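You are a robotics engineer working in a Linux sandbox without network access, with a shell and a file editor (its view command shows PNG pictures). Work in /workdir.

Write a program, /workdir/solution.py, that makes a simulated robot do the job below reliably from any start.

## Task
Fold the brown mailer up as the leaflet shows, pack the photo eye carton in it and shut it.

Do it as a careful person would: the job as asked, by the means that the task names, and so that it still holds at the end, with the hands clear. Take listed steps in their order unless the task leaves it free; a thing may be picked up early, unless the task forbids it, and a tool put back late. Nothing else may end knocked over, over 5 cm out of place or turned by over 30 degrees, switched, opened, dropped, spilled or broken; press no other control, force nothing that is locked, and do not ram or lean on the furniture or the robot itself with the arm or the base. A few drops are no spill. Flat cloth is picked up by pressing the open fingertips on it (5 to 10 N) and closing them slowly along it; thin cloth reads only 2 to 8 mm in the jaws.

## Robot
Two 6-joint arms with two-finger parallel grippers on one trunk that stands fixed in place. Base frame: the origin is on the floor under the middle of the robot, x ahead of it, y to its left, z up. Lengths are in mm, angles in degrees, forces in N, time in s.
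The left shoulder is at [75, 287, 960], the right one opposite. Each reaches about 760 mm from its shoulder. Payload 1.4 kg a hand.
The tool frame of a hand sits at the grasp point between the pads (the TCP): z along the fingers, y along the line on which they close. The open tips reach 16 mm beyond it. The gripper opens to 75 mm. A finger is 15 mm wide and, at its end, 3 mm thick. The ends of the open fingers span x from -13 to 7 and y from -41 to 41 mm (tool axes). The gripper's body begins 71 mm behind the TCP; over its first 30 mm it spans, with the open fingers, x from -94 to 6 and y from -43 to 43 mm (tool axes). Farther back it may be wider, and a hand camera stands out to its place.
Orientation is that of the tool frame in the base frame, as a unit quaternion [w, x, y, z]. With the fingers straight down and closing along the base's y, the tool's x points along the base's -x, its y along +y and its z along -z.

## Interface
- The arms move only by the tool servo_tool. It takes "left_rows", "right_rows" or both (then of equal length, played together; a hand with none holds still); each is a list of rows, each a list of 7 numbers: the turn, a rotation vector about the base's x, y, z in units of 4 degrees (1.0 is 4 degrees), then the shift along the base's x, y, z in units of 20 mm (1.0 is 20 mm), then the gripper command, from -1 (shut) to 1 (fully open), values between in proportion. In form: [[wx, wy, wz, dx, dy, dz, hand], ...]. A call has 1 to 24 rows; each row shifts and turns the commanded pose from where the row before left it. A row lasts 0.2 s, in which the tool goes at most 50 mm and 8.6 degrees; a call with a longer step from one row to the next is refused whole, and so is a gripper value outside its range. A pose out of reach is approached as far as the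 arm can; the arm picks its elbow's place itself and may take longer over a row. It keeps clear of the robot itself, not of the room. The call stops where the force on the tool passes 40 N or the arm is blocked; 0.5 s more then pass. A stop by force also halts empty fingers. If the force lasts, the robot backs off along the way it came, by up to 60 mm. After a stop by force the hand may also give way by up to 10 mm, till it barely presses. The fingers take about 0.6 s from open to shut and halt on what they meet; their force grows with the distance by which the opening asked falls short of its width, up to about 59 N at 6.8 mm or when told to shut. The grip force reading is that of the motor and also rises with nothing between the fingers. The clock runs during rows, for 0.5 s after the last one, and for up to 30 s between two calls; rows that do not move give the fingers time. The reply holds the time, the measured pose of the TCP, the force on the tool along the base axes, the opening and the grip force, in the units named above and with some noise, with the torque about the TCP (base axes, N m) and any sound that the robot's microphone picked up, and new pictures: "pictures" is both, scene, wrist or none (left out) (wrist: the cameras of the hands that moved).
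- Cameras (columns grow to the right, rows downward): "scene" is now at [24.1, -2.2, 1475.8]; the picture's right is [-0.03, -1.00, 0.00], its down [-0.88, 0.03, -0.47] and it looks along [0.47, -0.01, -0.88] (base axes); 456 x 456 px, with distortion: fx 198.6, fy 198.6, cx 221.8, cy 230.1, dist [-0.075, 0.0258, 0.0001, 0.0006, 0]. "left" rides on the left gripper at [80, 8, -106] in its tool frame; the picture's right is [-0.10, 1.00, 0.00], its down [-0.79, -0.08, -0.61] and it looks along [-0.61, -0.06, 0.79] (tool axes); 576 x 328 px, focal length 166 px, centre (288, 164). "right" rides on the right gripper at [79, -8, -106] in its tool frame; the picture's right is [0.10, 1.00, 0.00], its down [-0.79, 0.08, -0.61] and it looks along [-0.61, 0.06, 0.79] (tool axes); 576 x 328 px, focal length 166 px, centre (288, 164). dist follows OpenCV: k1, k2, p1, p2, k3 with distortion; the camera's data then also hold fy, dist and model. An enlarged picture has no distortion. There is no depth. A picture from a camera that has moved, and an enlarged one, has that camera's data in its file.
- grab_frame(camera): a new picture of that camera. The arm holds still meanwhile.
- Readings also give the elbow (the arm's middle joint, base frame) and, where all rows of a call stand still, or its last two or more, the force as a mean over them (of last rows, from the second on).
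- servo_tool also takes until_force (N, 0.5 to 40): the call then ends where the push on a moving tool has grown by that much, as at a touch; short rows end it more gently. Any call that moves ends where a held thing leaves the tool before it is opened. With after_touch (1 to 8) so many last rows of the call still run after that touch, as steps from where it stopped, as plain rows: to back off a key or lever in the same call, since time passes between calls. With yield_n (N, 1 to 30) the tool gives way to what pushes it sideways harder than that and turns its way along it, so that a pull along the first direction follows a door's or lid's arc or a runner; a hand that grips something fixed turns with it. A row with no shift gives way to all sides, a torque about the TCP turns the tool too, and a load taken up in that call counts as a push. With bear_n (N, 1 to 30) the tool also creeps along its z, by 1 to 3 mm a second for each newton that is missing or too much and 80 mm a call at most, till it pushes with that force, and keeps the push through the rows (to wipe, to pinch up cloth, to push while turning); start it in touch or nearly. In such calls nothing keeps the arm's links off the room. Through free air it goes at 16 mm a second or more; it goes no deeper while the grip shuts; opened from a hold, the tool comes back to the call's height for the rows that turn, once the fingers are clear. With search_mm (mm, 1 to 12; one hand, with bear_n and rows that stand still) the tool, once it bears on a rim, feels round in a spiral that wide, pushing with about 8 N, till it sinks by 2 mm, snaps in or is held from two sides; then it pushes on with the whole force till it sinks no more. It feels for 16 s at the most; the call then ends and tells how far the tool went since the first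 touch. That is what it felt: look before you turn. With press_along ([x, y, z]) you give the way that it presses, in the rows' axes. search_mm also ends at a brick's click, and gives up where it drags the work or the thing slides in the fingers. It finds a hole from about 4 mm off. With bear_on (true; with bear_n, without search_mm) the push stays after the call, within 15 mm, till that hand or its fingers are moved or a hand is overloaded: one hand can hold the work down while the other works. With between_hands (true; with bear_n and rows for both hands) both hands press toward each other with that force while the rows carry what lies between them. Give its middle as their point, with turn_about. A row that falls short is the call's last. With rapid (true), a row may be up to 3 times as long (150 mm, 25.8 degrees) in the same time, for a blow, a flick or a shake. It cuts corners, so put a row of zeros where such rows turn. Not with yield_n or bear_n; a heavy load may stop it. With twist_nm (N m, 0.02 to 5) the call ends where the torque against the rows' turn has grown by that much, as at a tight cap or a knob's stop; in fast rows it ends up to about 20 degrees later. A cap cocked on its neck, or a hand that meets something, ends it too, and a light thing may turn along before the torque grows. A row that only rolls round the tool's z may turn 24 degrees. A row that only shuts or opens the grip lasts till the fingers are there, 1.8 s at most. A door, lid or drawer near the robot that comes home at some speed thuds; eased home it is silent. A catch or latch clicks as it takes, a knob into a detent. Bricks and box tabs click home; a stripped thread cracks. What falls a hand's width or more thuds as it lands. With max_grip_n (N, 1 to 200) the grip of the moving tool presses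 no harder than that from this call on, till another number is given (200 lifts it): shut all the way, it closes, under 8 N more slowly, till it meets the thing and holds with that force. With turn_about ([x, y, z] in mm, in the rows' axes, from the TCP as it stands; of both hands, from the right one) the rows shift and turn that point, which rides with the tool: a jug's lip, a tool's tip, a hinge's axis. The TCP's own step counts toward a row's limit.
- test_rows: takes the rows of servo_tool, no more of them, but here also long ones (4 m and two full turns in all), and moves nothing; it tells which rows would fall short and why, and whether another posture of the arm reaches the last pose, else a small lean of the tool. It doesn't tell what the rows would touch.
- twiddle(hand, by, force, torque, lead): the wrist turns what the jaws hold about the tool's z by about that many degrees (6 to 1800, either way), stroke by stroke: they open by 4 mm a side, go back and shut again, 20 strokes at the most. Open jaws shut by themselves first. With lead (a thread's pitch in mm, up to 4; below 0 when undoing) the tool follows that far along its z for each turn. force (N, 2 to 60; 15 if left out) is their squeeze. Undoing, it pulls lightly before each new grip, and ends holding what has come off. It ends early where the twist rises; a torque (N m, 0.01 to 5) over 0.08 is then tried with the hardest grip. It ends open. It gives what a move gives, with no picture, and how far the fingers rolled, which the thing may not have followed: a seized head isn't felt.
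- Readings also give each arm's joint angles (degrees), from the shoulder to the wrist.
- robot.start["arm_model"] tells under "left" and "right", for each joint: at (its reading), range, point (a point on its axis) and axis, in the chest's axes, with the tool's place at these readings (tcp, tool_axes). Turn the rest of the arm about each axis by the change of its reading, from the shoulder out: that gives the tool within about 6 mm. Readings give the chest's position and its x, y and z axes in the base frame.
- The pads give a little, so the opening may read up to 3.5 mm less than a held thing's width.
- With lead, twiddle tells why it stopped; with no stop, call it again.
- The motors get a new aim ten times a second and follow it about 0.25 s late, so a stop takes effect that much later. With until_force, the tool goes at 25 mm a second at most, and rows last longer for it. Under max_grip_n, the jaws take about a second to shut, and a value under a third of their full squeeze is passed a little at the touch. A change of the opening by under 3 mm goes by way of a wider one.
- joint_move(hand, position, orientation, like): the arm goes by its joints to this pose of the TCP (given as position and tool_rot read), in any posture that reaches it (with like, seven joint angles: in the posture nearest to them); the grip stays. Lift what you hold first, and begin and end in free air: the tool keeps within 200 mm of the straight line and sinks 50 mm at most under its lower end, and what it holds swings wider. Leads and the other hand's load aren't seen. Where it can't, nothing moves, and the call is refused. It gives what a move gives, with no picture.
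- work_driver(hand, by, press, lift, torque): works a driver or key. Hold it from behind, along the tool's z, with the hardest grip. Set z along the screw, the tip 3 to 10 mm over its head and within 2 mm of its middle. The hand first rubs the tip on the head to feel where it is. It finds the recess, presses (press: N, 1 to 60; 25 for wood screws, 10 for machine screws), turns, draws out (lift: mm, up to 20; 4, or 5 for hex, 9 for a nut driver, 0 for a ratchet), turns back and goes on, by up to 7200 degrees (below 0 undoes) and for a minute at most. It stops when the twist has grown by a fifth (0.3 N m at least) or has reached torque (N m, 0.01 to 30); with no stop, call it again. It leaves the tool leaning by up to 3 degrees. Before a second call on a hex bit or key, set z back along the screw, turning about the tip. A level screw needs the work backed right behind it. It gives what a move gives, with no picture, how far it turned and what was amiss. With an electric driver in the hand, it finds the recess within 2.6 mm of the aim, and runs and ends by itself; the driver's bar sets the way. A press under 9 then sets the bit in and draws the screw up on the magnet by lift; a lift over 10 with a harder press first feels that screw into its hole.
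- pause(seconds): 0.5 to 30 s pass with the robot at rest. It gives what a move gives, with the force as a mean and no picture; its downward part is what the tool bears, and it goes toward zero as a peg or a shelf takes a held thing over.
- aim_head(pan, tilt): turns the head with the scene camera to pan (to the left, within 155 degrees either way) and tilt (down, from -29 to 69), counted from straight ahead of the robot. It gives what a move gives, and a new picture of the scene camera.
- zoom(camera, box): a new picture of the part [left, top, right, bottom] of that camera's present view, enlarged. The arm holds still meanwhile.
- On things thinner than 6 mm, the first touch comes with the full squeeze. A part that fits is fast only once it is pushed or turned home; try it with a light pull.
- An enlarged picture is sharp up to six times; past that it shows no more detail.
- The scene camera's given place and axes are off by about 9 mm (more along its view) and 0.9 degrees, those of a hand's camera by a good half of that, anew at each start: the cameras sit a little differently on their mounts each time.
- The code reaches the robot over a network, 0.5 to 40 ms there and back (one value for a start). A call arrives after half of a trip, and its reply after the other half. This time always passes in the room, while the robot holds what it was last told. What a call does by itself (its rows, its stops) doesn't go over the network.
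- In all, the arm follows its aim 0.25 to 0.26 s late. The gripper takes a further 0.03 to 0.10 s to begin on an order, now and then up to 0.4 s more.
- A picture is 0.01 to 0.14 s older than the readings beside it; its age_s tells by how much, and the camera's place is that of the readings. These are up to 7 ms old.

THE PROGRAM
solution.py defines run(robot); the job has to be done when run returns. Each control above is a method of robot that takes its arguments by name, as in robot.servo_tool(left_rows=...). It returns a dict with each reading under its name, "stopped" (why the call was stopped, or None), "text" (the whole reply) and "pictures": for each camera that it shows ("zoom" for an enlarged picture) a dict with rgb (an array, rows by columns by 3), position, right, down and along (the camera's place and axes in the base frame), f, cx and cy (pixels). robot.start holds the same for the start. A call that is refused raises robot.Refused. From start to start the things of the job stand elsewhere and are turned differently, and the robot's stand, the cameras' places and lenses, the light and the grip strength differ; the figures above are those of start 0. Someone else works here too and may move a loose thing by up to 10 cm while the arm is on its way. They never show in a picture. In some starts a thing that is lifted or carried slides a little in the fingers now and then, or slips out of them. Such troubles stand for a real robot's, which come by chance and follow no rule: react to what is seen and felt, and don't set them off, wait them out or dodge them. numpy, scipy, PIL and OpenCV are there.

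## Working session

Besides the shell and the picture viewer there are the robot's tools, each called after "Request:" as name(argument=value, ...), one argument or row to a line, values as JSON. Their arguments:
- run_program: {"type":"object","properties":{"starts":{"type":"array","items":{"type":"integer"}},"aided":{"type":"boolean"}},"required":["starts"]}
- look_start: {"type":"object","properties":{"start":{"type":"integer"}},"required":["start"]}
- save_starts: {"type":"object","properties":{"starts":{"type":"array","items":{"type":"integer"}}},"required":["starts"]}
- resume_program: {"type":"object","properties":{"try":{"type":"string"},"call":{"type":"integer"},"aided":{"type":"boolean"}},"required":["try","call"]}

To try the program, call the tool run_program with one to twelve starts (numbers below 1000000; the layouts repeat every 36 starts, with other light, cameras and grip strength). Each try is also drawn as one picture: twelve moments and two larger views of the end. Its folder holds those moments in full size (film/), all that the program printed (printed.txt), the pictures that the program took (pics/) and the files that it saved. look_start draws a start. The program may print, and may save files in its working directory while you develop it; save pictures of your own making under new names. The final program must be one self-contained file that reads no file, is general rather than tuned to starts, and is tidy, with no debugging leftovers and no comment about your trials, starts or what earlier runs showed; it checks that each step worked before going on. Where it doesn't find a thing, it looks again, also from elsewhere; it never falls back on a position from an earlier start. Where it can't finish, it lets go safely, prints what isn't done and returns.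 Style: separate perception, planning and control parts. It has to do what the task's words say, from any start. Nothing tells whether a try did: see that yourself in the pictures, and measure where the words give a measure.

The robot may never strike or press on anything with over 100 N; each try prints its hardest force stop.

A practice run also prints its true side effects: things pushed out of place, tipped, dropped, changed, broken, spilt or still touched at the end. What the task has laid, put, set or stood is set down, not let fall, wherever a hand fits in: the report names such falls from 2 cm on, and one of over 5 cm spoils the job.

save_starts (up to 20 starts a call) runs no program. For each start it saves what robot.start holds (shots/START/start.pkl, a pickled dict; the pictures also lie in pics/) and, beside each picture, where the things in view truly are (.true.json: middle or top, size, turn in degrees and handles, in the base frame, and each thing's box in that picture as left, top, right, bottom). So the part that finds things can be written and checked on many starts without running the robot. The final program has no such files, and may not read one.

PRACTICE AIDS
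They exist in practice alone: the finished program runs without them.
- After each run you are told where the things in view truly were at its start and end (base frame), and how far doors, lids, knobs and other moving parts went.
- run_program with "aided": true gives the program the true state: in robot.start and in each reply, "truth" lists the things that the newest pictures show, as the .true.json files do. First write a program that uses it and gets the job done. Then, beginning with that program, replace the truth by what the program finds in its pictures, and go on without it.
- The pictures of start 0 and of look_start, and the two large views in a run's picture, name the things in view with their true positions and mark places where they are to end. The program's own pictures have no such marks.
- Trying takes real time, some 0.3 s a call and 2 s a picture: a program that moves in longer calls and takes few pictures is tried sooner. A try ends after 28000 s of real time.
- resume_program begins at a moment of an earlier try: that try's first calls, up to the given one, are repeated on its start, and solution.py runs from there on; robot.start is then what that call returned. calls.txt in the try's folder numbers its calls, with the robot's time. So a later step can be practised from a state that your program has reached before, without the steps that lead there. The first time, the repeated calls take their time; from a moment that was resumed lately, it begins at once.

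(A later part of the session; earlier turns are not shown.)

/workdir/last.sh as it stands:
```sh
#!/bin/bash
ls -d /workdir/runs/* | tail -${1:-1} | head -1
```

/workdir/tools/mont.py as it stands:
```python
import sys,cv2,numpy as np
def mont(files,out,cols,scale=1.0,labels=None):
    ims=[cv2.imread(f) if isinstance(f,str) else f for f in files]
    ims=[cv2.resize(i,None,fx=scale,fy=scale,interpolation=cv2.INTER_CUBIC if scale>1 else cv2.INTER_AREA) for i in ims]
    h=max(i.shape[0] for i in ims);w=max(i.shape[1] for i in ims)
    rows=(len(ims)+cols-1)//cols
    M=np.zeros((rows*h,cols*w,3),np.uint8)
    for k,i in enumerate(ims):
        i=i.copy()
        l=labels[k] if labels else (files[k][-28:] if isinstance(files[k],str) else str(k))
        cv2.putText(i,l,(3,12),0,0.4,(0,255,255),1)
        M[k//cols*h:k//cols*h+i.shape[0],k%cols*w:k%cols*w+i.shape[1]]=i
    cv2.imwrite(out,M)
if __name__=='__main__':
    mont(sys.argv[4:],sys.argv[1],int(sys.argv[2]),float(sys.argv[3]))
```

```bash
cd /workdir; cat dev/lab.py; cat dev/job.py; cat show.sh
```

```text
import sys,pickle,glob,os,time,builtins
import sol
from sol import *
np.set_printoptions(precision=1,suppress=True,linewidth=200)
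_f=[]
def print(*a,**k):
    if not _f: _f.append(open('log.txt','w') if os.getcwd()!='/workdir' else sys.stdout)
    builtins.print(*a,**k,file=_f[0],flush=True)
sol.print=print
TN={'left outer wall':'left outer','left wall top':'left top','left inner wall':'left inner','right outer wall':'right outer','right wall top':'right top','right inner wall':'right inner','front wall':'front','back wall':'back','lid':'lid','tuck flap':'flap','left lid wing':'left wing','right lid wing':'right wing','left front ear':'left front ear','right front ear':'right front ear','left back ear':'left back ear','right back ear':'right back ear'}
AB=dict(zip(TN.values(),'Lo Lt Li Ro Rt Ri F B lid flap Lw Rw LF RF LB RB'.split()))
def truth(r): return {t['name']:t for t in r.get('truth',[])}
def tangles(r):
    T=truth(r); return {a:T['brown mailer '+k]['now'] for k,a in TN.items() if 'brown mailer '+k in T}
def tplace(r):
    T=truth(r); m=T.get('brown mailer')
    if m is None: return None
    A=[(0,0)];B=[m['centre'][:2]]
    for k,v in(('left outer wall',(-93,0)),('right outer wall',(93,0)),('front wall',(0,-56.5)),('back wall',(0,56.5))):
        t=T.get('brown mailer '+k)
        if t: A.append(v);B.append(t['pivot'][:2])
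    A=np.array(A,float);B=np.array(B,float); a=A-A.mean(0);b=B-B.mean(0)
    y=np.radians(m['yaw']); s=(a[:,0]*b[:,1]-a[:,1]*b[:,0]).sum()+4000*np.sin(y); c=(a*b).sum()+4000*np.cos(y)
    yaw=np.degrees(np.arctan2(s,c)); return Place(*(B.mean(0)-turn(EZ,yaw)[:2,:2]@A.mean(0)),yaw)
def extra(r): return [l for l in r['text'].split('\n') if not l.startswith(('left_','right_','chest','head','time','left joints','right joints','stops so far'))]
def fa(a): return ' '.join(f'{AB[k]}={v:.0f}' for k,v in a.items() if abs(v)>1.5)
class Rob:
    """counts calls"""
    def __init__(s,robot,n=0): s._r=robot; s.n=n; s.start=robot.start; s.Refused=robot.Refused; s.last=robot.start
    def __getattr__(s,k):
        f=getattr(s._r,k)
        def g(**a):
            r=f(**a); s.n+=1; s.last=r
            if k=='servo_tool':
                e=extra(r)
                with open('kin.txt','a') as fk:
                    for h in HANDS: fk.write(' '.join(map(str,[SIGN[h],*r[h+'_joint angles'],*r[h+'_position'],*r[h+'_tool_rot'],*r['chest position'],*np.ravel(r['chest axes'])]))+'\n')
                if r['stopped'] or e: print(f'   #{s.n} !',r['stopped'],*[x[:150] for x in e])
            return r
        return g
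def W(f=(0,0,0),m=(0,0,0),arm=(0,0,0)):
    f=np.array(f,float); return f if len(f)==6 else np.r_[f,np.array(m,float)+np.cross(arm,f)]
_follow=Hands.follow
def follow(s,paths,**k):
    for h in HANDS: s.goal[h]=s.goal[h]._replace(force=W(s.goal[h].force))
    return _follow(s,{h:[g if g.force is None else g._replace(force=W(g.force)) for g in p] for h,p in paths.items()},**k)
Hands.follow=follow
class Lab:
    def __init__(s,robot,run=None,n=0):
        s.rob=Rob(robot,n); s.angles={}; s.data={}
        if run is None:
            s.H=Hands(s.rob); s.M=tplace(robot.start); s.scene=View(robot.start['pictures']['scene'])
        else:
            d,s.M,s.scene,s.angles,s.data=pickle.load(open(glob.glob(f'/workdir/runs/{run}*/state{n}.pkl')[0],'rb'))
            s.H=Hands.__new__(Hands); s.H.__dict__.update(d); s.H.robot=s.rob
        old=Arm.readings
        def readings(a,tip,rot):
            q,m=old(a,tip,rot)
            if m<0 and s.rob.n!=s.warned: s.warned=s.rob.n; print('   IK!',a.sign,s.M.local(tip),q,f'{m:.1f}')
            return q,m
        s.warned=-1; Arm.readings=readings
    def save(s):
        d=dict(s.H.__dict__); d.pop('robot'); pickle.dump((d,s.M,s.scene,s.angles,s.data),open(f'state{s.rob.n}.pkl','wb')); print('== saved',s.rob.n)
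    def take(s,r,move):
        s.angles.update(tangles(r)); P=tplace(r)
        if P is not None:
            s.P=P; s.tilt=truth(r)['brown mailer'].get('tilt')
            if move: s.M=P
        return P
    def zoom(s,p=(0,0,40),size=330,move=False):
        P=s.M.world(p); u,v=s.scene.pixels(P); h=size/2*s.scene.focal[0]/s.scene.depth(P)
        r=s.rob.zoom(camera='scene',box=[int(u-h),int(v-h),int(u+h),int(v+h)]); s.take(r,move); return r
    def st(s,h,tag='',cam=None,finger=0,move=False):
        H=s.H; t=''
        if cam:
            r=s.zoom(move=move) if cam=='z' else s.rob.grab_frame(camera=h if cam=='w' else cam); P=s.take(r,move)
            t=fa(s.angles)+(f' | dM {s.M.local(P.origin)[:2]} {wrap(P.yaw-s.M.yaw):.1f} t{s.tilt}' if P else '')
        p,R=H.pose(h); g=H.goal[h]
        print(f'#{s.rob.n}',tag,h[0],s.M.local(p+finger*R[:,1]*H.opening(h)/2),'e',(p-g.tip)@s.M.rot,f'{np.linalg.norm(to_rotvec(R@g.rot.T)):.0f}d o{H.opening(h):.0f} gap{s.gap():.0f} F',(np.array(H.reply[h+'_ft_force'])@s.M.rot).round(),t)
    def hold(s,h,p,b,x,F=(0,0,-20),o=0,up=30):
        H=s.H; H.move(h,s.G((p[0],p[1],up),b,x,o,(0,0,0)),speed=25); H.settle(h,2); H.move(h,s.G((p[0],p[1],3)),speed=8)
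        f=H.arms[h].bearable(H.goal[h],W(s.M.rot@vec(*F))); H.move(h,Goal(force=f)); s.st(h,f'hold {f[:3]@s.M.rot}')
    def lift(s,h,dz=35):
        H=s.H; H.move(h,Goal(force=NO_FORCE),Goal(H.goal[h].tip+EZ*dz))
    def gap(s): return ball_gap(*[arm_balls(s.H.arms[h],Goal(*s.H.pose(h))) for h in HANDS])
    def G(s,p=None,back=None,x=None,o=None,F=None,finger=0):
        R=None if back is None else s.M.rot@axes(-vec(*back),vec(*x))
        tip=None if p is None else s.M.world(p)
        if finger: tip=tip-finger*R[:,1]*o/2
        return Goal(tip,R,o,None if F is None else s.M.rot@vec(*F))
    def calibrate(s):
        H=s.H; R0=axes(-EZ,-EX); park={'left':vec(230,480,930),'right':vec(250,-450,930)}
        H.follow({h:[Goal(park[h],R0,0)] for h in HANDS},speed=35)
        for h in HANDS:
            a=H.arms[h]; c=s.M.world((0,20,0)); rad=unit((c-a.shoulder)*[1,1,0]); tan=np.cross(EZ,rad); r0=(c-a.shoulder)@rad
            for out,side,roll,dr,dt,z in((30,0,0,0,0,120),(12,25,70,-40,-50,70),(45,0,85,30,60,70),(12,-25,-70,-40,50,70),(45,0,-85,30,-60,70),(10,0,0,-30,0,50)):
                R=axes(-EZ+rad*np.tan(np.radians(out))+tan*np.tan(np.radians(side)),-rad)@turn(EZ,roll)
                p=c+rad*(np.clip(r0+dr,330,460 if out<20 else 560)-r0)+tan*dt+EZ*z
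                H.move(h,Goal(p,R),speed=35,spin=7); H.move(h,Goal())
                v,mount=H.hand_view(h); C=locate_camera(v,s.M)
                if C is None: print('cal fail'); continue
                W=np.linalg.inv(np.linalg.cholesky(C+np.diag(vec(.5,.5,.4,.09,.09,.08)**2)))
                chi=a.learn(Sighting(H.joints(h),H.lead(h),mount,v.position,v.rot,W))
            print(h,a.errors,f'{chi:.1f}')
            H.move(h,Goal(p+EZ*100),Goal(park[h],R0),speed=35)

class Off:
    """offline checks"""
    G=Lab.G
    def __init__(s,x=342,y=111,yaw=-88.5):
        s.M=Place(x,y,yaw); s.arms={h:Arm(h,(60,-300*SIGN[h],960)) for h in HANDS}
        for a in s.arms.values(): a.errors=a.errors*0
    def chk(s,gl,gr,angles=None,skip=()):
        B=[arm_balls(s.arms[h],g) if g else None for h,g in zip(HANDS,(gl,gr))]; t=''
        for h,g,b in zip(HANDS,(gl,gr),B):
            if g is None: continue
            u=(b[0]-vec(534,293,730))@turn(EZ,-39); lf=np.maximum(-u[:,1]*.81+u[:,2]*.59,np.abs(u[:,0])-210)-b[1]
            t+=f'{h[0]}: lim{b[2]:4.0f} stand{b[3]:4.0f} leaf{lf.min():4.0f} '
            if angles is not None:
                keep=np.array([NAMES[int(i)] not in skip for i in GRID[:,0]]); P=s.M.world(card_points(angles))[keep]; d=hand_gap(g,P); far=np.linalg.norm(P-g.tip,axis=1)>12; d[~far]=99
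                t+=f'card{d.min():4.0f} {NAMES[int(GRID[keep][d.argmin(),0])]:15s}'
        if gl and gr: t+=f' gap{ball_gap(*B):4.0f}'
        return t

def _drag(s,T,pts):
    H=s.H; M0=s.M; R={}
    for h in HANDS:
        rad=unit((M0.world(pts[h])-H.arms[h].shoulder)*[1,1,0]); R[h]=axes(-EZ+rad*.17,-SIGN[h]*EY)
    H.follow({h:[Goal(M0.world(pts[h])+EZ*150,R[h],0),Goal(M0.world(pts[h])+EZ*20)] for h in HANDS},speed=35)
    H.follow({h:[Goal(M0.world(pts[h])),Goal(force=-7*EZ)] for h in HANDS},speed=8)
    way=[Place(*(M0.values()+(T.values()-M0.values())*u)) for u in np.linspace(0,1,5)]
    H.follow({h:[Goal(P.world(pts[h]),force=-7*EZ+6*unit(T.world(pts[h])-M0.world(pts[h]))) for P in way] for h in HANDS},speed=8)
    s.M=T
    H.follow({h:[Goal(force=NO_FORCE),Goal(H.tip(h)+EZ*60)] for h in HANDS},speed=15)
    s.st('left','dragged','z',move=True); print(s.M.values())
Lab.drag=_drag
def _flick(s,h,edge,d,x,N=16,o0=64,o1=56,r0=-1.8,r1=28,name=None):
    H=s.H; d=vec(*d,0); P=vec(*edge,3)-d*71
    def g(r,o,dz=0,F=0):
        u=cos(r)*d+sin(r)*EZ; return s.G(P+d*max(0,69-o)+u*o/2+EZ*dz,cos(r)*EZ-sin(r)*d,x,o,(0,0,-F))
    H.move(h,g(r0,75,70),g(r0,75,12),speed=35); H.settle(h,1.2); H.move(h,g(r0,75),g(r0,75,0,N),speed=5)
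    H.move(h,g(r0,o0,0,N),Goal(),Goal()); s.st(h,f'shut g{H.reply[h+"_grasp_force"]}')
    H.move(h,*[g(r0+(r1-r0)*u**1.5,o0+(o1-o0)*u,0,N) for u in np.linspace(0,1,16)[1:]]); s.st(h,f'rolled g{H.reply[h+"_grasp_force"]}','w')
    H.move(h,g(r1,o1,0,8)._replace(opening=o1+8),Goal(force=NO_FORCE),g(r1,75,15),g(0,75,60)); s.st(h,'flicked','w',move=True)
Lab.flick=_flick
def elastic(a): return min(a,0.4*a+7.2)
def fsign(back,x,d): return 1 if axes(-vec(*back),vec(*x))[:,1]@vec(*d)>0 else -1

def frame(M,angles,name,roll=0,about=93):
    """world pose of a panel's flat coordinates; roll>0 lifts the side away from X=about"""
    rot,sh=panel_poses(angles)[name]; T=turn(EY,roll*np.sign(about)); c=vec(about,0,0)
    return M.rot@T@rot, M.world(c+T@(sh-c))
def pinch(fr,name,spot,lean,xs,o=0,F=None):
    """tip at spot; back = outward turned by lean toward 'along' (=outward x EZ); tool x = xs*along"""
    rot,sh=fr; out=vec(*PANELS[name].outward,0); al=np.cross(EZ,out)
    back=out*cos(lean)+al*sin(lean)
    return Goal(sh+rot@vec(*spot,0),rot@axes(-back,al*xs),o,F)
def _chk(s,tag=''):
    H=s.H; B=[arm_balls(H.arms[h],H.goal[h]._replace(force=W(H.goal[h].force))) for h in HANDS]
    return ' '.join(f'{h[0]}:lim{b[2]:.0f},st{b[3]:.0f}' for h,b in zip(HANDS,B))
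Lab.chk=_chk
def wristF(L,h):
    """lateral force from the leads of joints 4,5 (friction not removed)"""
    H=L.H; q=H.joints(h); A=H.arms[h]; tau=np.radians(H.lead(h))*A.STIFFNESS*1000; R=H.pose(h)[1]
    return np.linalg.solve((A.levers(q)[3:5]@R)[:,:2],tau[3:5])@R[:,:2].T@L.M.rot
def tilted(M,roll=0,h=0,about=62):
    """world rot,shift of the mailer frame: front hinge lifted by h at X=about, far edge on table"""
    T=turn(EY,roll)@turn(EX,-np.degrees(h/321)); c=vec(about,-56.5,0)
    return M.rot@T, M.world(c+EZ*h-T@c)
def fr2(base,angles,name):
    rot,sh=panel_poses(angles)[name]; return base[0]@rot, base[1]+base[0]@sh
def seen(L,names):
    T=truth(L.rob.last); return ' '.join(f"{AB[TN[k]]}{L.M.local(T['brown mailer '+k]['centre'])}" for k in names if 'brown mailer '+k in T)
def family(name):
    out=[name]
    for n in NAMES:
        if PANELS[n].parent in out: out.append(n)
    return out
FINE=np.vstack([RIM[:,:3],GRID])
def push(M,angles,name,spot,R,F=0,o=0,clear=0,group=None,fs=0):
    """finger behind the outer face of a panel, just touching it"""
    rot,sh=frame(M,angles,name); n=rot[:,2]; tip=sh+rot@vec(*spot,-1.5)-fs*R[:,1]*o/2
    rows=FINE[np.isin(FINE[:,0],[NAMES.index(k) for k in (group or family(name))])]
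    P=M.world(card_points(angles,rows,-1.5))
    face=np.array([tip+R@vec(x,fs*o/2+y,0) for x in(-8,7) for y in ((-3,3) if not fs else (0,3*fs))])
    tip=tip-n*((face-sh)@n+1.5).max()
    for k in range(60):
        if hand_gap(Goal(tip,R,o),P).min()>=-.3: break
        tip=tip-n
    return Goal(tip-n*clear,R,o,n*F)
def hand_pts(o=0):
    P=[]
    for d in (0,10,20,30,45,60,75,87):
        for x in np.linspace(7,-8-d,2+int(d//12)):
            for s in (-1,1): P.append((x,s*(o/2+3+.32*d),-d))
    for d in (87,110,135,160):
        for x in np.linspace(7,-94,7):
            for y in np.linspace(-48,48,7):
                if d==87 or abs(y)>47 or x>6 or x<-93: P.append((x,y,-d))
    for x in (25,45,65): P.append((x,0,-140))
    P+=[(x,y,z) for x in(70,100) for y in(-5,22) for z in(-112,-145)]+[(x,y,z) for x in(70,100) for y in(-22,) for z in(-112,-145)]
    return np.array(P,float)
def ear_path(M,side,wall,a,tilt=45,r=22,o=60,tw=0):
    """straddle path; u outward from ear hinge, v inward of wall"""
    rot,sh=frame(M,{wall:a},wall); s=SIGN[side]; t=PANELS[wall].outward[1]
    U,V,Rr=rot@vec(s,0,0),rot[:,2],rot@vec(0,t,0); O=sh+rot@vec(90*s,56.5*t,0)
    R=axes(-(U*sin(tilt)+Rr*cos(tilt)),Rr-U)
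    R=turn(Rr,tw)@R
    def g(u,v1,o=o,r=r): return Goal(O+U*u+V*(v1-o/2)+Rr*r,R,o,NO_FORCE)
    return g
def ori(M,az,el,roll):
    """back vector: azimuth az from -X toward +Y, elevation el; roll 0: tool x toward -Y, roll -90: toward +X"""
    b=vec(-cos(el)*cos(az),cos(el)*sin(az),sin(el)); t=turn(EZ,-az)@vec(0,-1,0)
    return M.rot@axes(-b,t)@turn(EZ,roll+az)
def lean(M,bx,by,head):
    """tool whose back leans by bx, by degrees toward +X, +Y; tool x heads to angle head in the mailer frame"""
    b=unit(vec(np.tan(np.radians(bx)),np.tan(np.radians(by)),1))
    return M.rot@from_rotvec(unit(np.cross(EZ,b))*np.degrees(np.arccos(b[2])))@axes(-EZ,vec(cos(head),sin(head),0))
EARWAY=[(44,-14),(40,12),(22,32),(-5,38),(-28,26),(-38,9)]
def ear_at(M,side,wall,a,u,v,R,r=20):
    rot,sh=frame(M,{wall:a},wall); s=SIGN[side]; t=PANELS[wall].outward[1]
    return Goal(sh+rot@vec((90+u)*s,(56.5+r)*t,v),R,0,NO_FORCE)
def resync(L,h):
    H=L.H; t,R,o=H.command[h]; x,y,z,w=Rotation.from_matrix(R).as_quat(); a=H.read_pose(h)[0]; q=H.arms[h].inverse(t,R)[0]
    H.reply=H.robot.joint_move(hand=h,position=list(map(float,t-R@TIP)),orientation=[float(v) for v in(w,x,y,z)],like=[float(v) for v in np.insert(q,2,0)])
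    print('resync',h,(H.read_pose(h)[0]-a)@L.M.rot,H.lead(h),extra(H.reply))
def grip(M,angles,name,spot,ang,xs,o=0,F=NO_FORCE,base=None):
    """back vector lies in the panel, turned by ang from its outward direction toward +z x outward"""
    return pinch(frame(M,angles,name) if base is None else fr2(base,angles,name),name,spot,ang,xs,o,F)
class Side:
    """goals written for the right hand, mirrored for the left"""
    def __init__(s,M,hand): s.M=M; s.flip=vec(SIGN[hand],1,1)
    def world(s,tip,rot,o,F=(0,0,0)):
        return Goal(s.M.world(s.flip*tip),s.M.rot@(s.flip[:,None]*rot*vec(1,s.flip[0],1)),o,W(s.M.rot@(s.flip*vec(*F))))
    def at(s,p,ln,o=0,F=(0,0,0)): return s.world(vec(*p),lean(ID,*ln),o,F)
    def on(s,name,angles,spot,ln,o=0,F=(0,0,0)):
        rot,sh=panel_poses(angles)[name]; return s.world(sh+rot@vec(*spot),lean(ID,*ln),o,F)
    def grip(s,name,angles,spot,ang,xs,o=0,F=(0,0,0)):
        g=pinch(panel_poses(angles)[name],name,spot,ang,xs); return s.world(g.tip,g.rot,o,F)
ID=Place(0,0,0)
from lab import *
def back_ear(L,h,a,a2):
    H=L.H; S=Side(L.M,h); ear='right back ear'
    K=lambda a,e,o,u=41,r=23: S.grip(ear,{'back':a,ear:e},(90+u,56.5+r),39,-1,o)
    H.move(h,K(a,0,30,105,90),K(a,0,30,75,35),speed=20); H.settle(h,2); H.move(h,K(a,0,30),speed=10); H.settle(h,1.5); L.st(h,' around '+L.chk(),'z')
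    H.move(h,K(a,0,0),Goal()); L.st(h,'pinched')
    H.move(h,*[K(a2,e,0) for e in (10,25,40,55,70,85)],speed=8); L.st(h,'85 '+L.chk(),'z')
    H.move(h,K(a2,65,0),K(a2,48,0),K(a2,45,25),K(a2,42,25,80,45),speed=10)
    E=lambda u,v,o,r=20: S.on('back',{'back':a2},(90+u,56.5+r,v),(o[0],o[1]-(a2-66)*.3,o[2]))
    H.move(h,E(80,25,(40,-18,-10),35),E(60,18,(40,-18,-10)),E(28,28,(40,-20,-10)),E(-5,40,(38,-22,0)),E(-30,30,(40,-23,15)),E(-38,12,(42,-23,25)),E(-38,4,(42,-23,25)),speed=8); L.st(h,'over '+L.chk(),'z')
    H.move(h,E(-32,30,(40,-23,15),22),E(-8,42,(38,-20,0),25),E(20,42,(38,-15,-10),30),E(45,42,(38,-10,-10),70),speed=12); L.st(h,'off '+L.chk(),'z')
def front_ear(L,h):
    H=L.H; S=Side(L.M,h)
    E=lambda u,v,r=20: S.on('front',{'front':90},(90+u,-56.5-r,v),(35,22,5))
    H.move(h,E(70,-5,110),E(75,-16,28),E(42,-14),speed=20); H.settle(h,2)
    H.move(h,*[E(*p) for p in EARWAY[1:]],E(-38,2),speed=10); L.st(h,'over '+L.chk(),'z')
    H.move(h,E(-28,26),E(-5,42),E(15,42,30),E(25,42,90),speed=12); L.st(h,'off '+L.chk(),'z')
def press_ears(L,h,a):
    H=L.H; S=Side(L.M,h); ln=(22,-5,0)
    def T(a,dz=0,F=0):
        y,z=56.5-43*sin(a)+40*cos(a),1.5+43*cos(a)+40*sin(a); return S.at((90,y-13.5,z+dz),ln,27,(0,0,-F))
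    H.move(h,T(a,45),T(a,12),speed=15); H.settle(h,1.5); H.move(h,T(a,0,2),speed=4); L.st(h,'on ear','z')
    H.move(h,*[T(b,0,3) for b in np.linspace(a,90,5)[1:]],T(90,0,12),speed=4); L.st(h,'pressed '+L.chk(),'z')
def arc(a,rad=94,t=-5): return (93+rad*cos(a)-t*sin(a),1.5+rad*sin(a)+t*cos(a))
def side_up(L,h,a0):
    H=L.H; S=Side(L.M,h)
    for_a=lambda a:(np.interp(a,(35,55,75,90),(48,45,35,22)),np.interp(a,(35,90),(18,0)),np.interp(a,(35,90),(-105,-95)))
    return lambda a,rad=94,t=-5,F=0: S.at((arc(a,rad,t)[0],8,arc(a,rad,t)[1]),for_a(a),0,(-F*sin(a),0,F*cos(a)))
def side_over(L,h):
    H=L.H; S=Side(L.M,h)
    def T(a,ln,F,rad=38,t=-5): return S.at((93-rad*sin(a)-t*cos(a),-3,54.5+rad*cos(a)-t*sin(a)),ln,0,(-F*cos(a),0,-F*sin(a)))
    H.move(h,T(0,(22,0,-95),1),T(25,(15,-5,-92),2.5),T(50,(8,-10,-90),3),T(70,(0,-10,-90),3),speed=8); L.st(h,'70 '+L.chk(),'z')
    def C(X1,z,op,F=(0,0,0)): return S.at((X1+op/2,-5,z),(0,-10,-90),op,F)
    H.move(h,C(58,64,38,(-1,0,-3)),C(54,58,44,(0,0,-3)),speed=6); L.st(h,'flat '+L.chk(),'z')
    H.move(h,C(56,44,41,(0,0,-3)),C(62,33,34,(0,0,-2)),speed=5); L.st(h,'45 '+L.chk(),'z')
    H.move(h,C(68,27,28,(0,0,-2)),C(75,22,20,(0,0,-2)),speed=4); L.st(h,'70 '+L.chk(),'z')
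    H.move(h,C(89.5,22,0),Goal(),Goal(),Goal()); L.st(h,'shut '+L.chk(),'z')
#!/bin/bash
cd /workdir; D=$(./last.sh); tail -${1:-60} $D/log.txt | cut -c1-${W:-200}; tail -5 $D/printed.txt | cut -c1-200
F=$(ls $D/pics/*zoom.png 2>/dev/null | tail -${4:-12}); [ -n "$F" ] && python3 tools/mont.py v/a.png ${2:-4} ${3:-0.75} $F; true
```

```bash
cd /workdir; cat src/a_geom.py src/b_card.py src/e_plan.py src/f_ctl.py
```

```text
"""Fold the brown mailer, pack the photo eye carton in it and shut the lid.

Lengths are in mm, angles in degrees, forces in N. The parts, in order: geometry, models of the
card and of the arms, perception, planning, control, and the job itself.
"""
from collections import namedtuple

import cv2
import numpy as np
from scipy import ndimage
from scipy.optimize import least_squares
from scipy.spatial.transform import Rotation

# ---------------------------------------------------------------------------------- geometry

EX, EY, EZ = np.eye(3)
HANDS = ('left', 'right')
OTHER = {'left': 'right', 'right': 'left'}
SIGN = {'left': -1, 'right': 1}
TABLE = 730.0


class Failure(Exception):
    """A step could not be finished."""


def vec(*values):
    return np.array(values, float)


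def sin(angle):
    return np.sin(np.radians(angle))


def cos(angle):
    return np.cos(np.radians(angle))


def bearing(v):
    return np.degrees(np.arctan2(v[1], v[0]))


def wrap(angle, period=360):
    return (angle + period / 2) % period - period / 2


def unit(v):
    v = np.asarray(v, float)
    return v / (np.linalg.norm(v, axis=-1, keepdims=True) + 1e-12)


def turn(axis, angle):
    """Rotation matrix about a unit axis."""
    x, y, z = axis
    k = np.array([[0, -z, y], [z, 0, -x], [-y, x, 0]])
    return np.eye(3) + sin(angle) * k + (1 - cos(angle)) * k @ k


def from_rotvec(v):
    return turn(unit(v), np.linalg.norm(v))


def to_rotvec(rot):
    return Rotation.from_matrix(rot).as_rotvec(degrees=True)


def blend(rot0, rot1, share):
    return from_rotvec(to_rotvec(rot1 @ rot0.T) * share) @ rot0


def axes(z, x):
    """Orientation with the given z, and with its x as near to the given one as can be."""
    z = unit(z)
    x = unit(np.asarray(x, float) - z * (z @ x))
    return np.column_stack([x, np.cross(z, x), z])


class Place:
    """A frame lying on the table top."""

    def __init__(self, x, y, yaw):
        self.origin, self.yaw, self.rot = vec(x, y, TABLE), yaw, turn(EZ, yaw)

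    def world(self, points):
        return self.origin + np.asarray(points, float) @ self.rot.T

    def local(self, points):
        return (np.asarray(points, float) - self.origin) @ self.rot

    def values(self):
        return vec(*self.origin[:2], self.yaw)


# ---------------------------------------------------------------------------- model: the card
# The mailer's frame lies under the middle of its floor: x to its right, y toward its lid.

HALF = 1.5
Panel = namedtuple('Panel', 'parent hinge outward outline')


def mirrored(outline):
    return [(-x, y) for x, y in outline[::-1]]


def flipped(outline):
    return [(x, -y) for x, y in outline[::-1]]


def cut_pattern():
    """The panels of the flat blank, each with the crease that joins it to its parent."""
    def whole(half):
        return half + mirrored(half)

    def band(half):
        return half + flipped(half)

    panels = {
        'floor': Panel(None, (0, 0), (0, 1), whole([(93, -56.5), (93, 56.5)])),
        'front': Panel('floor', (0, -56.5), (0, -1), whole(
            [(0.01, -98.3), (5.5, -99.8), (9.5, -103.8), (11, -109.3), (90, -109.3), (90, -56.5)])),
        'back': Panel('floor', (0, 56.5), (0, 1), whole([(90, 56.5), (90, 109.4)])),
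        'lid': Panel('back', (0, 109.4), (0, 1), whole([(82.4, 109.4), (82.4, 218.7)])),
        'flap': Panel('lid', (0, 218.7), (0, 1), whole(
            [(77.2, 218.7), (77.2, 243), (74.5, 254), (66.5, 262.2), (56, 265)]))}
    ear = [(90, 59.5), (138.3, 59.5), (142.3, 63.5), (142.3, 91.3), (117, 105.3), (90, 107.3)]
    wing = [(82.4, 112.3), (89, 113.3), (96, 117.3), (104, 124), (112, 133.5), (119, 144.5),
            (125.8, 158), (125.8, 196.3), (82.4, 211.8)]
    outer = band([(93, -56.5), (99, -57.8), (146, -57.8)])
    top = band([(146, -53.6), (153, -53.4)])
    inner = band([(153, -53.4), (204, -50.6), (204, -39.5), (206.7, -38), (206.7, -21), (204, -19.5)])
    for side in HANDS:
        for name, parent, x, outline in (
                ('front ear', 'front', 90, flipped(ear)), ('back ear', 'back', 90, ear),
                ('wing', 'lid', 82.4, wing), ('outer', 'floor', 93, outer),
                ('top', side + ' outer', 146, top), ('inner', side + ' top', 153, inner)):
            panels[f'{side} {name}'] = Panel(parent, (x * SIGN[side], 0), (SIGN[side], 0),
                                             outline if side == 'right' else mirrored(outline))
    return panels


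PANELS = cut_pattern()
NAMES = list(PANELS)
SLOTS = [[(s * x, t * y) for x, y in ((84.5, 17.8), (89, 17.8), (89, 41.3), (84.5, 41.3))]
         for s in (1, -1) for t in (1, -1)]


def panel_poses(angles):
    """For each panel (rot, shift), which take its flat mid-plane points to the mailer's frame."""
    poses = {'floor': (np.eye(3), vec(0, 0, HALF))}
    for name in NAMES[1:]:
        panel = PANELS[name]
        rot, shift = poses[panel.parent]
        fold = turn((panel.outward[1], -panel.outward[0], 0), angles.get(name, 0.0))
        hinge = vec(*panel.hinge, 0)
        poses[name] = rot @ fold, shift + rot @ (hinge - fold @ hinge)
    return poses


def crease_length(name):
    panel = PANELS[name]
    ends = [p for p in np.array(panel.outline) if abs((p - panel.hinge) @ panel.outward) < 0.1]
    return np.ptp(np.array(ends) @ vec(panel.outward[1], panel.outward[0]))


def rest_angle(peak):
    """The angle to which a crease springs back once it has been folded this far."""
    return 0.6 * max(peak - 18, 0)


def crease_moment(name, angle, peak=0):
    """The moment in N mm that holds a crease at this angle."""
    return 0.009 * crease_length(name) * (angle - rest_angle(max(peak, angle)))


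def rim_samples(step=4.0):
    """Rows of (panel, x, y, outward x, outward y, joined panel or -1) along all outlines."""
    outlines = [np.array(PANELS[name].outline, np.float32) for name in NAMES]
    loops = [(i, loop, 1) for i, loop in enumerate(outlines)]
    loops += [(0, np.array(slot, np.float32), -1) for slot in SLOTS]
    rows = []
    for index, loop, sense in loops:
        sense *= np.sign(cv2.contourArea(loop, True))
        for a, b in zip(loop, np.roll(loop, -1, 0)):
            length = np.linalg.norm(b - a)
            if length < 5:
                continue
            along = (b - a) / length
            outward = sense * vec(along[1], -along[0])
            count = max(1, int((length - 2) / step))
            for share in (np.arange(count) + 0.5) / count:
                point = a + along * (1 + share * (length - 2))
                probe = tuple(map(float, point + 0.5 * outward))
                joined = [i for i, other in enumerate(outlines)
                          if i != index and cv2.pointPolygonTest(other, probe, False) > 0]
                rows.append((index, *point, *outward, joined[0] if joined else -1))
    return np.array(rows)


RIM = rim_samples()


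# ---------------------------------------------------------------------------------- planning

Goal = namedtuple('Goal', 'tip rot opening force', defaults=(None,) * 4)
STAND = 150.0


def card_grid(step=9.0):
    """Rows of (panel, x, y) that cover the blank."""
    rows = [RIM[::2, :3]]
    for index, name in enumerate(NAMES):
        outline = np.array(PANELS[name].outline, np.float32)
        (x0, y0), (x1, y1) = outline.min(0), outline.max(0)
        rows.append([(index, x, y) for x in np.arange(x0 + 3.5, x1, step) for y in np.arange(y0 + 3.5, y1, step)
                     if cv2.pointPolygonTest(outline, (float(x), float(y)), False) > 0])
    return np.vstack(rows)


GRID = card_grid()


def card_points(angles, rows=GRID, lift=0.0):
    """Where these rows of (panel, x, y) lie in the mailer's frame."""
    poses = panel_poses(angles)
    rots, shifts = (np.array([poses[name][k] for name in NAMES]) for k in (0, 1))
    index = rows[:, 0].astype(int)
    return np.einsum('kij,kj->ki', rots[index], np.c_[rows[:, 1:3], np.full(len(rows), lift)]) + shifts[index]


def hand_gap(goal, points):
    """About how far each point is from the fingers, the gripper's body and the camera."""
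    x, y, z = ((points - goal.tip) @ goal.rot).T
    depth, aside = -z, np.abs(y) - goal.opening / 2
    finger = np.max([-depth, depth - 90, x - 7, 0.71 * (-x - 8 - depth), -aside, 0.95 * (aside - 3 - 0.32 * depth)], 0)
    body = np.max([85 - depth, depth - 190, x - 7, -x - 94, np.abs(y) - 48], 0)
    camera = np.max([np.abs(depth - 130) - 18, -x, x - 100, np.abs(y) - 22], 0)
    return np.min([finger, body, camera], 0)


def arm_balls(arm, goal):
    """The balls of an arm at a goal, and its margin to the joint limits and to the robot's stand."""
    q, margin = arm.readings(goal.tip, goal.rot)
    centres, radii = arm.spheres(q + arm.errors[:6])
    lead = q + arm.give(q, NO_FORCE if goal.force is None else goal.force)
    aimed = arm.spheres(lead)[0]
    room = np.maximum(aimed[:, 0] - STAND, aimed[:, 2] - 910) - radii
    return centres + arm.errors[12:15], radii, min(margin, (lead - Arm.LOW).min(), (Arm.HIGH - lead).min()), room.min()


def ball_gap(first, second):
    return (np.linalg.norm(first[0][:, None] - second[0], axis=2) - first[1][:, None] - second[1]).min()


# ----------------------------------------------------------------------------------- control

class Hands:
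    """Moves the fingertips along true paths in spite of soft, sticky joints."""

    def __init__(self, robot):
        self.robot, self.reply = robot, robot.start
        self.arms, self.command, self.goal = {}, {}, {}
        for hand in HANDS:
            points = robot.start['arm_model'][hand]['point']
            self.arms[hand] = Arm(hand, vec(*points[0][:2], points[1][2]) + robot.start['chest position'])
            self.restart(hand, self.opening(hand))

    def restart(self, hand, opening):
        """Take the present pose as the command, as the robot does at the start and after a stop."""
        self.command[hand] = *self.read_pose(hand), opening
        self.goal[hand] = Goal(*self.pose(hand), opening, NO_FORCE)

    def read_pose(self, hand):
        w, x, y, z = self.reply[hand + '_tool_rot']
        rot = Rotation.from_quat([x, y, z, w]).as_matrix()
        return self.reply[hand + '_position'] + rot @ TIP, rot

    def joints(self, hand):
        """The joint readings, refined by the finer reading of the tip's place."""
        arm, q = self.arms[hand], np.delete(self.reply[hand + '_joint angles'], 2)
        levers = np.radians(arm.levers(q))
        return q + levers @ np.linalg.solve(levers.T @ levers + 4 * np.eye(3), self.read_pose(hand)[0] - arm.forward(q)[0])

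    def lead(self, hand):
        return self.arms[hand].inverse(*self.command[hand][:2])[0] - self.joints(hand)

    def pose(self, hand):
        return self.arms[hand].true_pose(self.joints(hand), self.lead(hand))

    def tip(self, hand):
        return self.pose(hand)[0]

    def opening(self, hand):
        return self.reply[hand + '_opening']

    def send(self, steps, **options):
        """Play lists of (joint command, opening), one list for each hand and all of one length."""
        poses = {hand: [self.command[hand]] for hand in steps}
        for step in zip(*steps.values()):
            ends = {hand: (*self.arms[hand].forward(np.clip(q, Arm.LOW + 0.5, Arm.HIGH - 0.5)), opening)
                    for hand, (q, opening) in zip(steps, step)}
            count = max(self.pieces(poses[hand][-1], ends[hand], 44, 8) for hand in steps)
            for hand in steps:
                (tip0, rot0, open0), (tip1, rot1, open1) = poses[hand][-1], ends[hand]
                poses[hand] += [(tip0 + (tip1 - tip0) * s, blend(rot0, rot1, s), open0 + (open1 - open0) * s)
                                for s in np.arange(1, count + 1) / count]
        total = len(next(iter(poses.values()))) - 1
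        for first in range(0, total, 24):
            batch = {hand: path[first:first + 25] for hand, path in poses.items()}
            rows = {hand + '_rows': [self.row(a, b) for a, b in zip(path, path[1:])] for hand, path in batch.items()}
            self.reply = self.robot.servo_tool(**rows, pictures='none', **options)
            for hand, path in batch.items():
                self.command[hand] = path[-1]
            if self.reply['stopped'] or 'would meet' in self.reply['text']:
                for hand in HANDS:
                    self.restart(hand, self.command[hand][2])
                return False
        return True

    @staticmethod
    def pieces(start, end, length, angle):
        return int(np.ceil(max(np.linalg.norm(end[0] - start[0]) / length,
                               np.linalg.norm(to_rotvec(end[1] @ start[1].T)) / angle, 1)))

    @staticmethod
    def row(start, end):
        shift = end[0] - end[1] @ TIP - start[0] + start[1] @ TIP
        return [*map(float, to_rotvec(end[1] @ start[1].T) / 4), *map(float, shift / 20),
                float(np.clip(end[2] / 37.5 - 1, -1, 1))]

    def follow(self, paths, speed=20, spin=6, **options):
        """Run through lists of goals; the command leads each joint by its friction and its load."""
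        steps = {hand: [] for hand in paths}
        last = {hand: self.arms[hand].readings(*self.pose(hand))[0] for hand in paths}
        for index in range(max(map(len, paths.values()))):
            ends = {hand: Goal(*(old if new is None else new
                                 for old, new in zip(self.goal[hand], path[min(index, len(path) - 1)])))
                    for hand, path in paths.items()}
            count = max(max(self.pieces(self.goal[hand], end, speed, spin),
                            int(np.linalg.norm((end.force - self.goal[hand].force)[:3]) / 4))
                        for hand, end in ends.items())
            for hand, end in ends.items():
                arm, start = self.arms[hand], self.goal[hand]
                for s in np.arange(1, count + 1) / count:
                    q, _ = arm.readings(start.tip + (end.tip - start.tip) * s, blend(start.rot, end.rot, s))
                    force = start.force + (end.force - start.force) * s
                    lead = (arm.friction(q, force) + Arm.PLAY) * np.tanh((q - last[hand]) / 0.12)
                    lead += arm.give(q, force)
                    steps[hand].append((q + lead, start.opening + (end.opening - start.opening) * s))
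                    last[hand] = q
                self.goal[hand] = end
        return self.send(steps, **options)

    def move(self, hand, *goals, **options):
        return self.follow({hand: goals}, **options)

    def settle(self, hand, tolerance=1.2, tries=4):
        """In free air, work off the error that the joints' friction has left."""
        arm, goal = self.arms[hand], self.goal[hand]
        for attempt in range(tries + 1):
            tip, rot = self.pose(hand)
            error = np.linalg.norm(goal.tip - tip)
            if error < tolerance or attempt == tries:
                return error
            q = self.joints(hand)
            missing = arm.readings(goal.tip, goal.rot)[0] - arm.readings(tip, rot)[0]
            load, friction = arm.give(q, goal.force), arm.friction(q, goal.force)
            lead, way = self.lead(hand) - load, np.sign(missing)
            start = np.where(lead * way > 0.6 * friction, np.minimum(lead * way, 1.5 * friction), 0.85 * friction)
            lead = np.where(np.abs(missing) > 0.08, missing + way * start, 0.5 * lead)
            self.send({hand: [(q + lead + load, goal.opening)]})

    def hand_view(self, hand):
        """A picture of the hand's camera, and the camera's nominal pose on the tool."""
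        view = View(self.robot.grab_frame(camera=hand)['pictures'][hand])
        tip, rot = self.read_pose(hand)
        mount = (view.position - tip) @ rot, rot.T @ view.rot
        view.position, view.rot = self.arms[hand].camera_pose(self.joints(hand), self.lead(hand), mount)
        return view, mount
```

```bash
cd /workdir; cat src/c_arm.py | head -150; cat dev/opt.py; ls runs/060*/ ; ls runs/060*/pics | tail -20; cat runs/060*/log.txt | cut -c1-220
```

```text
# ---------------------------------------------------------------------------- model: the arms
# An arm's pose is that of its tip: the point midway between the ends of its fingers.

TIP = vec(0, 0, 16)
NO_FORCE = np.zeros(6)
Sighting = namedtuple('Sighting', 'joints lead mount position rot weight')


class Arm:
    """Kinematics of one arm, and the errors between what its motors read and where it truly is."""
    LOW = vec(-148, -88, 2, -88, 2, -118)
    HIGH = vec(173, 118, 175, 88, 178, 118)
    LINKS = np.array([[20, 0, 0], [0, 0, 264], [-60, 0, 245], [0, 0, 74], [0, 0, 0], [44, 0, 182.3]])
    CENTRES = np.array([[0, 0, 0], [0, 0, 132], [-54, 0, 122], [0, 0, 55], [0, 0, 35], [0, 0, 90]])
    MASSES = vec(0.15, 1.47, 0.98, 0.47, 0.4, 0.8)
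    STIFFNESS = vec(80, 80, 80, 10, 10, 10)            # N m per radian
    FRICTION = vec(0.37, 0.47, 0.4, 0.62, 0.65, 0.62)  # lead of the command that starts an unloaded joint
    BINDING = vec(0.086, 0.086, 0.086, 0.38, 0.38, 0.38)  # and its growth for each N m of load
    SAG = vec(0, 0.039, 0.084, 0.254, 0.579, 0)        # degrees per N m of weight
    PLAY = vec(0.175, 0.071, 0.031, 0.05, 0.104, 0.062)
    # Balls that cover the arm: link, middle in the link's frame, radius.
    BALLS = np.array([
        (1, 0, 0, 130, 45), (1, 0, 0, 200, 45), (2, 0, 0, 0, 60), (2, -55, 0, 40, 52), (2, -60, 0, 100, 42),
        (2, -60, 0, 150, 40), (2, -60, 0, 200, 38), (2, -60, 0, 245, 38), (3, -42, 0, 28, 34), (3, -45, 0, 74, 33),
        (3, -72, 0, 74, 37), (4, 0, 0, -12, 35), (4, 0, 0, 25, 32), (4, 0, 0, 55, 33),
        *[(5, x, y, 95, 26) for x in (-30, 0, 30) for y in (-27, 27)], (5, 12, 0, 130, 32), (5, 36, 0, 160, 16),
        (5, 55, 0, 45, 12), (5, 90, 0, 50, 12), (5, 126, 0, 55, 24)])
    # Unknown at the start: joint offsets, camera shift and turn, shoulder shift and turn.
    USUAL = vec(*[0] * 16, -0.75, 0)
    SPREAD = vec(0.5, 0.5, 0.5, 2.5, 2, 1.5, 4, 4, 4, 0.5, 0.5, 0.5, 16, 14, 8, 0.3, 0.4, 1)

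    def __init__(self, hand, shoulder):
        self.sign, self.shoulder = SIGN[hand], np.asarray(shoulder, float)
        self.errors, self.sightings = self.USUAL.copy(), []

    def links(self, q):
        """Each joint's point and axis and each link's orientation, then the tip."""
        s, point, rot = self.sign, self.shoulder, np.eye(3)
        points, spins, rots = [], [], []
        for axis, angle, link in zip((s * EZ, EY, EY, EY, s * EX, s * EZ), q - vec(0, 0, 0, 0, 90, 0),
                                     self.LINKS):
            points.append(point)
            spins.append(rot @ axis)
            rot = rot @ turn(axis, angle)
            rots.append(rot)
            point = point + rot @ link
        return np.array(points), np.array(spins), np.array(rots), point

    def forward(self, q):
        _, _, rots, tip = self.links(q)
        return tip, rots[-1]

    def spheres(self, q):
        points, _, rots, _ = self.links(q)
        link = self.BALLS[:, 0]
        return points[link] + np.einsum('kij,kj->ki', rots[link], self.BALLS[:, 1:4]), self.BALLS[:, 4]

    def inverse(self, tip, rot):
        """Joint angles for a pose, and how far they are from the nearest limit."""
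        wrist = tip - rot @ self.LINKS[5] - self.shoulder
        heading = bearing(wrist)
        r = turn(EZ, -heading) @ rot
        pitch = (bearing((r[2, 2], r[0, 2])) + 60) % 360 - 60
        out, up = np.hypot(*wrist[:2]) - 20 - 74 * sin(pitch), wrist[2] - 74 * cos(pitch)
        upper, lower, span = 264, np.hypot(60, 245), np.hypot(out, up)
        bend = np.degrees(np.arccos(np.clip((span**2 - upper**2 - lower**2) / (2 * upper * lower), -1, 1)))
        shoulder = bearing((up, out)) - bearing((upper + lower * cos(bend), lower * sin(bend)))
        elbow = bend + bearing((245, 60))
        q = vec(self.sign * heading, shoulder, elbow, pitch - shoulder - elbow,
                90 - self.sign * np.degrees(np.arcsin(np.clip(r[1, 2], -1, 1))),
                self.sign * bearing((r[1, 1], r[1, 0])))
        return q, min((q - self.LOW).min(), (self.HIGH - q).min(), 0.7 * (upper + lower - span))

    def weight(self, q):
        """The torque of the arm's weight about each joint."""
        points, spins, rots, _ = self.links(q)
        centres = points + np.einsum('kij,kj->ki', rots, self.CENTRES)
        mass = np.cumsum(self.MASSES[::-1])[::-1, None]
        moment = np.cumsum((self.MASSES[:, None] * centres)[::-1], 0)[::-1] - mass * points
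        return (np.cross(moment, -0.00981 * EZ) * spins).sum(1)

    def sag(self, q):
        return self.SAG * self.weight(q)

    def levers(self, q):
        """The tip's shift for a radian of each joint."""
        points, spins, _, tip = self.links(q)
        return np.cross(spins, tip - points)

    def torques(self, q, load):
        """The joint torques in N m at which the tip gives out this force and this moment in N mm."""
        points, spins, _, tip = self.links(q)
        return (np.cross(spins, tip - points) @ load[:3] + spins @ load[3:]) / 1000

    def give(self, q, load):
        """The lead of the command over the joints that makes the tip give out this load."""
        return np.degrees(self.torques(q, load) / self.STIFFNESS)

    def friction(self, q, load=NO_FORCE):
        return self.FRICTION + self.BINDING * np.abs(self.weight(q) - self.torques(q, load))

    def bearable(self, goal, force):
        """The force, scaled down till the lead that it takes does not count as a blocked arm."""
        q, _ = self.readings(goal.tip, goal.rot)
        (tip0, rot0), (tip1, rot1) = self.forward(q), self.forward(q + self.give(q, force))
        return force * min(1, 88 / np.linalg.norm(tip1 - tip0), 13 / np.linalg.norm(to_rotvec(rot1 @ rot0.T)))

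    def true_pose(self, q, lead, errors=None):
        """Where the tip truly is at these readings; lead is the command less the reading."""
        errors = self.errors if errors is None else errors
        tip, rot = self.forward(q + errors[:6] + self.sag(q) - self.PLAY * np.clip(lead / self.friction(q), -1, 1))
        lean = from_rotvec(errors[15:])
        return self.shoulder + errors[12:15] + lean @ (tip - self.shoulder), lean @ rot

    def readings(self, tip, rot):
        """The readings at which the tip truly has this pose, and their margin to the limits."""
        lean = from_rotvec(self.errors[15:])
        q, margin = self.inverse(self.shoulder + (tip - self.shoulder - self.errors[12:15]) @ lean, lean.T @ rot)
        q = q - self.errors[:6] - self.sag(q)
        return q, min((q - self.LOW).min(), (self.HIGH - q).min(), margin + 3)

    def camera_pose(self, q, lead, mount, errors=None):
        errors = self.errors if errors is None else errors
        tip, rot = self.true_pose(q, lead, errors)
        return tip + rot @ (mount[0] + errors[6:9]), rot @ from_rotvec(errors[9:12]) @ mount[1]

    def learn(self, sighting):
        """Refit the errors to all measured poses of the hand's camera."""
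        self.sightings.append(sighting)

        def misfit(errors):
            rows = [(errors - self.USUAL) / self.SPREAD]
            for seen in self.sightings:
                position, rot = self.camera_pose(seen.joints, seen.lead, seen.mount, errors)
                rows.append(seen.weight @ np.r_[position - seen.position, to_rotvec(rot @ seen.rot.T)])
            return np.concatenate(rows)

        fit = least_squares(misfit, self.errors, x_scale=self.SPREAD, max_nfev=4)
        self.errors = fit.x
        return np.sqrt(np.mean(fit.fun[-6:] ** 2))
from lab import *
HP=hand_pts()
def ori(M,az,el,roll):
    """back vector: azimuth az from -X toward +Y, elevation el; roll 0: tool x toward -Y"""
    b=vec(-cos(el)*cos(az),cos(el)*sin(az),sin(el)); t=turn(EZ,-az)@vec(0,-1,0)
    return M.rot@axes(-b,t)@turn(EZ,roll+az)
def margins(O,h,g,angles,skip=(),other=None,d=153,leaf=(534,293)):
    g=g._replace(force=W(NO_FORCE if g.force is None else g.force)); B=arm_balls(O.arms[h],g)
    u=(B[0]-vec(*leaf,730))@turn(EZ,-39); lf=(np.maximum(-u[:,1]*.81+u[:,2]*.59,np.abs(u[:,0])-210)-B[1]).min()
    keep=~np.isin(GRID[:,0],[NAMES.index(k) for k in skip]); P=O.M.world(card_points(angles,GRID[keep]))
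    card=min(hand_gap(g,P).min(),(np.linalg.norm(P[::3,None]-B[0][:14],axis=2)-B[1][:14]).min()*.5)
    pts=g.tip+hand_pts(g.opening)@g.rot.T; far=np.linalg.norm(pts-g.tip,axis=1)>50
    low=min(pts[far,2].min()-730,(B[0][:14,2]-B[1][:14]).min()-745,(pts[:,2].min()-730)*3+3)
    gap=ball_gap(B,other) if other is not None else 300
    return vec(B[2],B[3],lf,card,low,gap)
SC=vec(15,25,25,8,10,30)
def search(f,lo,hi,n=250,seed=0,x0=None):
    rng=np.random.default_rng(seed); lo,hi=vec(*lo),vec(*hi); X=[lo+(hi-lo)*rng.random(len(lo)) for _ in range(n if x0 is None else 0)]+([vec(*x0)] if x0 is not None else [])
    def val(x): m=f(x)/SC; return -np.log(np.exp(-2*np.minimum(m,4)).sum())/2
    pool=sorted([(val(x),tuple(x)) for x in X])[::-1][:4]; out=[]
    for v,x in pool:
        x=vec(*x)
        for k in range(n//2):
            y=np.clip(x+(hi-lo)*rng.normal(size=len(x))*.1*.985**(k*250/n),lo,hi); w=val(y)
            if w>v: v,x=w,y
        out.append((v,x))
    out=sorted(out,key=lambda t:-t[0])
    for v,x in out[:2]: print(f"{v:.1f}",x.round(),f(x).round())
    return out[0][1]
def between(goals,n=4):
    out=[goals[0]]
    for a,b in zip(goals,goals[1:]):
        out+=[Goal(a.tip+(b.tip-a.tip)*s,blend(a.rot,b.rot,s),a.opening+(b.opening-a.opening)*s,b.force) for s in np.arange(1,n+1)/n]
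    return out
def mirror(M,g):
    S=np.diag([-1,1,1.]); R=S@(M.rot.T@g.rot)@np.diag([1,-1,1.]); return g._replace(tip=M.world(M.local(g.tip)@S),rot=M.rot@R)
def quick(O,h,g,d=153):
    g=g._replace(force=W(NO_FORCE if g.force is None else g.force)); B=arm_balls(O.arms[h],g)
    n=B[0][:,:2].sum(1)/2**.5-d-415; lf=(-n*.81+(B[0][:,2]-730)*.59-B[1]).min()
    return B,vec(B[2],B[3],lf)
calls.txt
film
film.png
kin.txt
log.txt
pics
printed.txt
solution.py
state175.pkl
state182.pkl
state186.pkl
189_zoom.json
189_zoom.png
197_zoom.json
197_zoom.png
201_zoom.json
201_zoom.png
205_zoom.json
205_zoom.png
208_zoom.json
208_zoom.png
217_zoom.json
217_zoom.png
219_zoom.json
219_zoom.png
224_zoom.json
224_zoom.png
227_zoom.json
227_zoom.png
231_zoom.json
231_zoom.png
resync left [2.7 0.2 0.1] [ 0.1  1.  -1.   0.8 -0.9 -0.6] []
#148 start l [-119.4   -9.5   97.4] e [-1.1  7.3  7.7] 2d o0 gap85 F [-2. -4. -0.] B=59 LF=89 F=92 | dM [0. 0.] 0.0 t0
#156  around l:lim31,st105 r:lim21,st101 l [-130.3   67.1   21.1] e [ 0.7 -0.9 -0.3] 0d o30 gap174 F [ 0.  0. -3.] B=59 LF=89 F=92 | dM [0. 0.] 0.0 t0
#157 pinched l [-130.5   67.6   21. ] e [ 0.5 -0.4 -0.4] 0d o2 gap174 F [-0.  1. -0.] 
#159 85 l:lim43,st60 r:lim21,st101 l [-94.1  30.1  39.7] e [-0.5  1.5  0.6] 1d o2 gap50 F [-4.  1.  1.] B=66 Lw=69 LF=89 LB=84 F=92 | dM [-0.9  0.4] -0.5 t1
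#163 over l:lim27,st57 r:lim21,st101 l [-52.3  55.9  19.3] e [-0.3 -5.1 -2.1] 1d o0 gap45 F [-2. -2.  4.] B=58 Lw=32 LF=89 LB=172 F=92 | dM [-0.5  0.4] -0.6 t0
#165 off l:lim28,st93 r:lim21,st101 l [-135.    48.9   83.7] e [-0.   2.3  1.2] 1d o0 gap101 F [ 0. -1. -3.] B=57 Lw=32 LF=89 LB=89 F=92 | dM [-0.5  0.4] -0.6 t0
#173 raised l:lim40,st37 r:lim22,st102 l [-189.8   -3.   150.4] e [ 0.2 -3.   0.4] 1d o0 gap152 F [ 1.  2. -0.] Lo=27 B=57 Lw=32 LF=89 LB=89 F=90 | dM [0.5 1.1] -0.2 t1
#175 carried l:lim40,st37 r:lim7,st110 r [ 60.5 -56.3  28.7] e [2.9 3.5 1.5] 1d o2 gap135 F [1. 3. 7.] Lo=27 B=58 Lw=32 LF=89 LB=89 F=89 | dM [0. 0.] 0.0 t0
[368.   52.4 -73.9]
== saved 175
#180 on ear l [-96.7  20.1  55.1] e [-6.7 -7.4 -3. ] 2d o27 gap32 F [ 0. -0.  4.] Lo=27 B=59 Lw=32 LF=89 LB=89 F=89 | dM [0.2 0.6] -0.2 t0
#182 pressed l:lim38,st93 r:lim7,st110 l [-90.4  -0.9  40.5] e [-0.4 -0.9 -1. ] 1d o27 gap22 F [ 2.  0. 11.] Lo=27 B=82 Lw=32 LF=101 LB=98 F=89 | dM [0.2 0.6] -0.2 t0
== saved 182
#186 free r [153.4 -52.6 128.3] e [ 3.2 -2.4 -1.7] 3d o0 gap141 F [-0.  6. -1.] Lo=27 B=83 Lw=32 LF=101 LB=99 F=90 | dM [0. 0.] 0.0 t0
== saved 186
```

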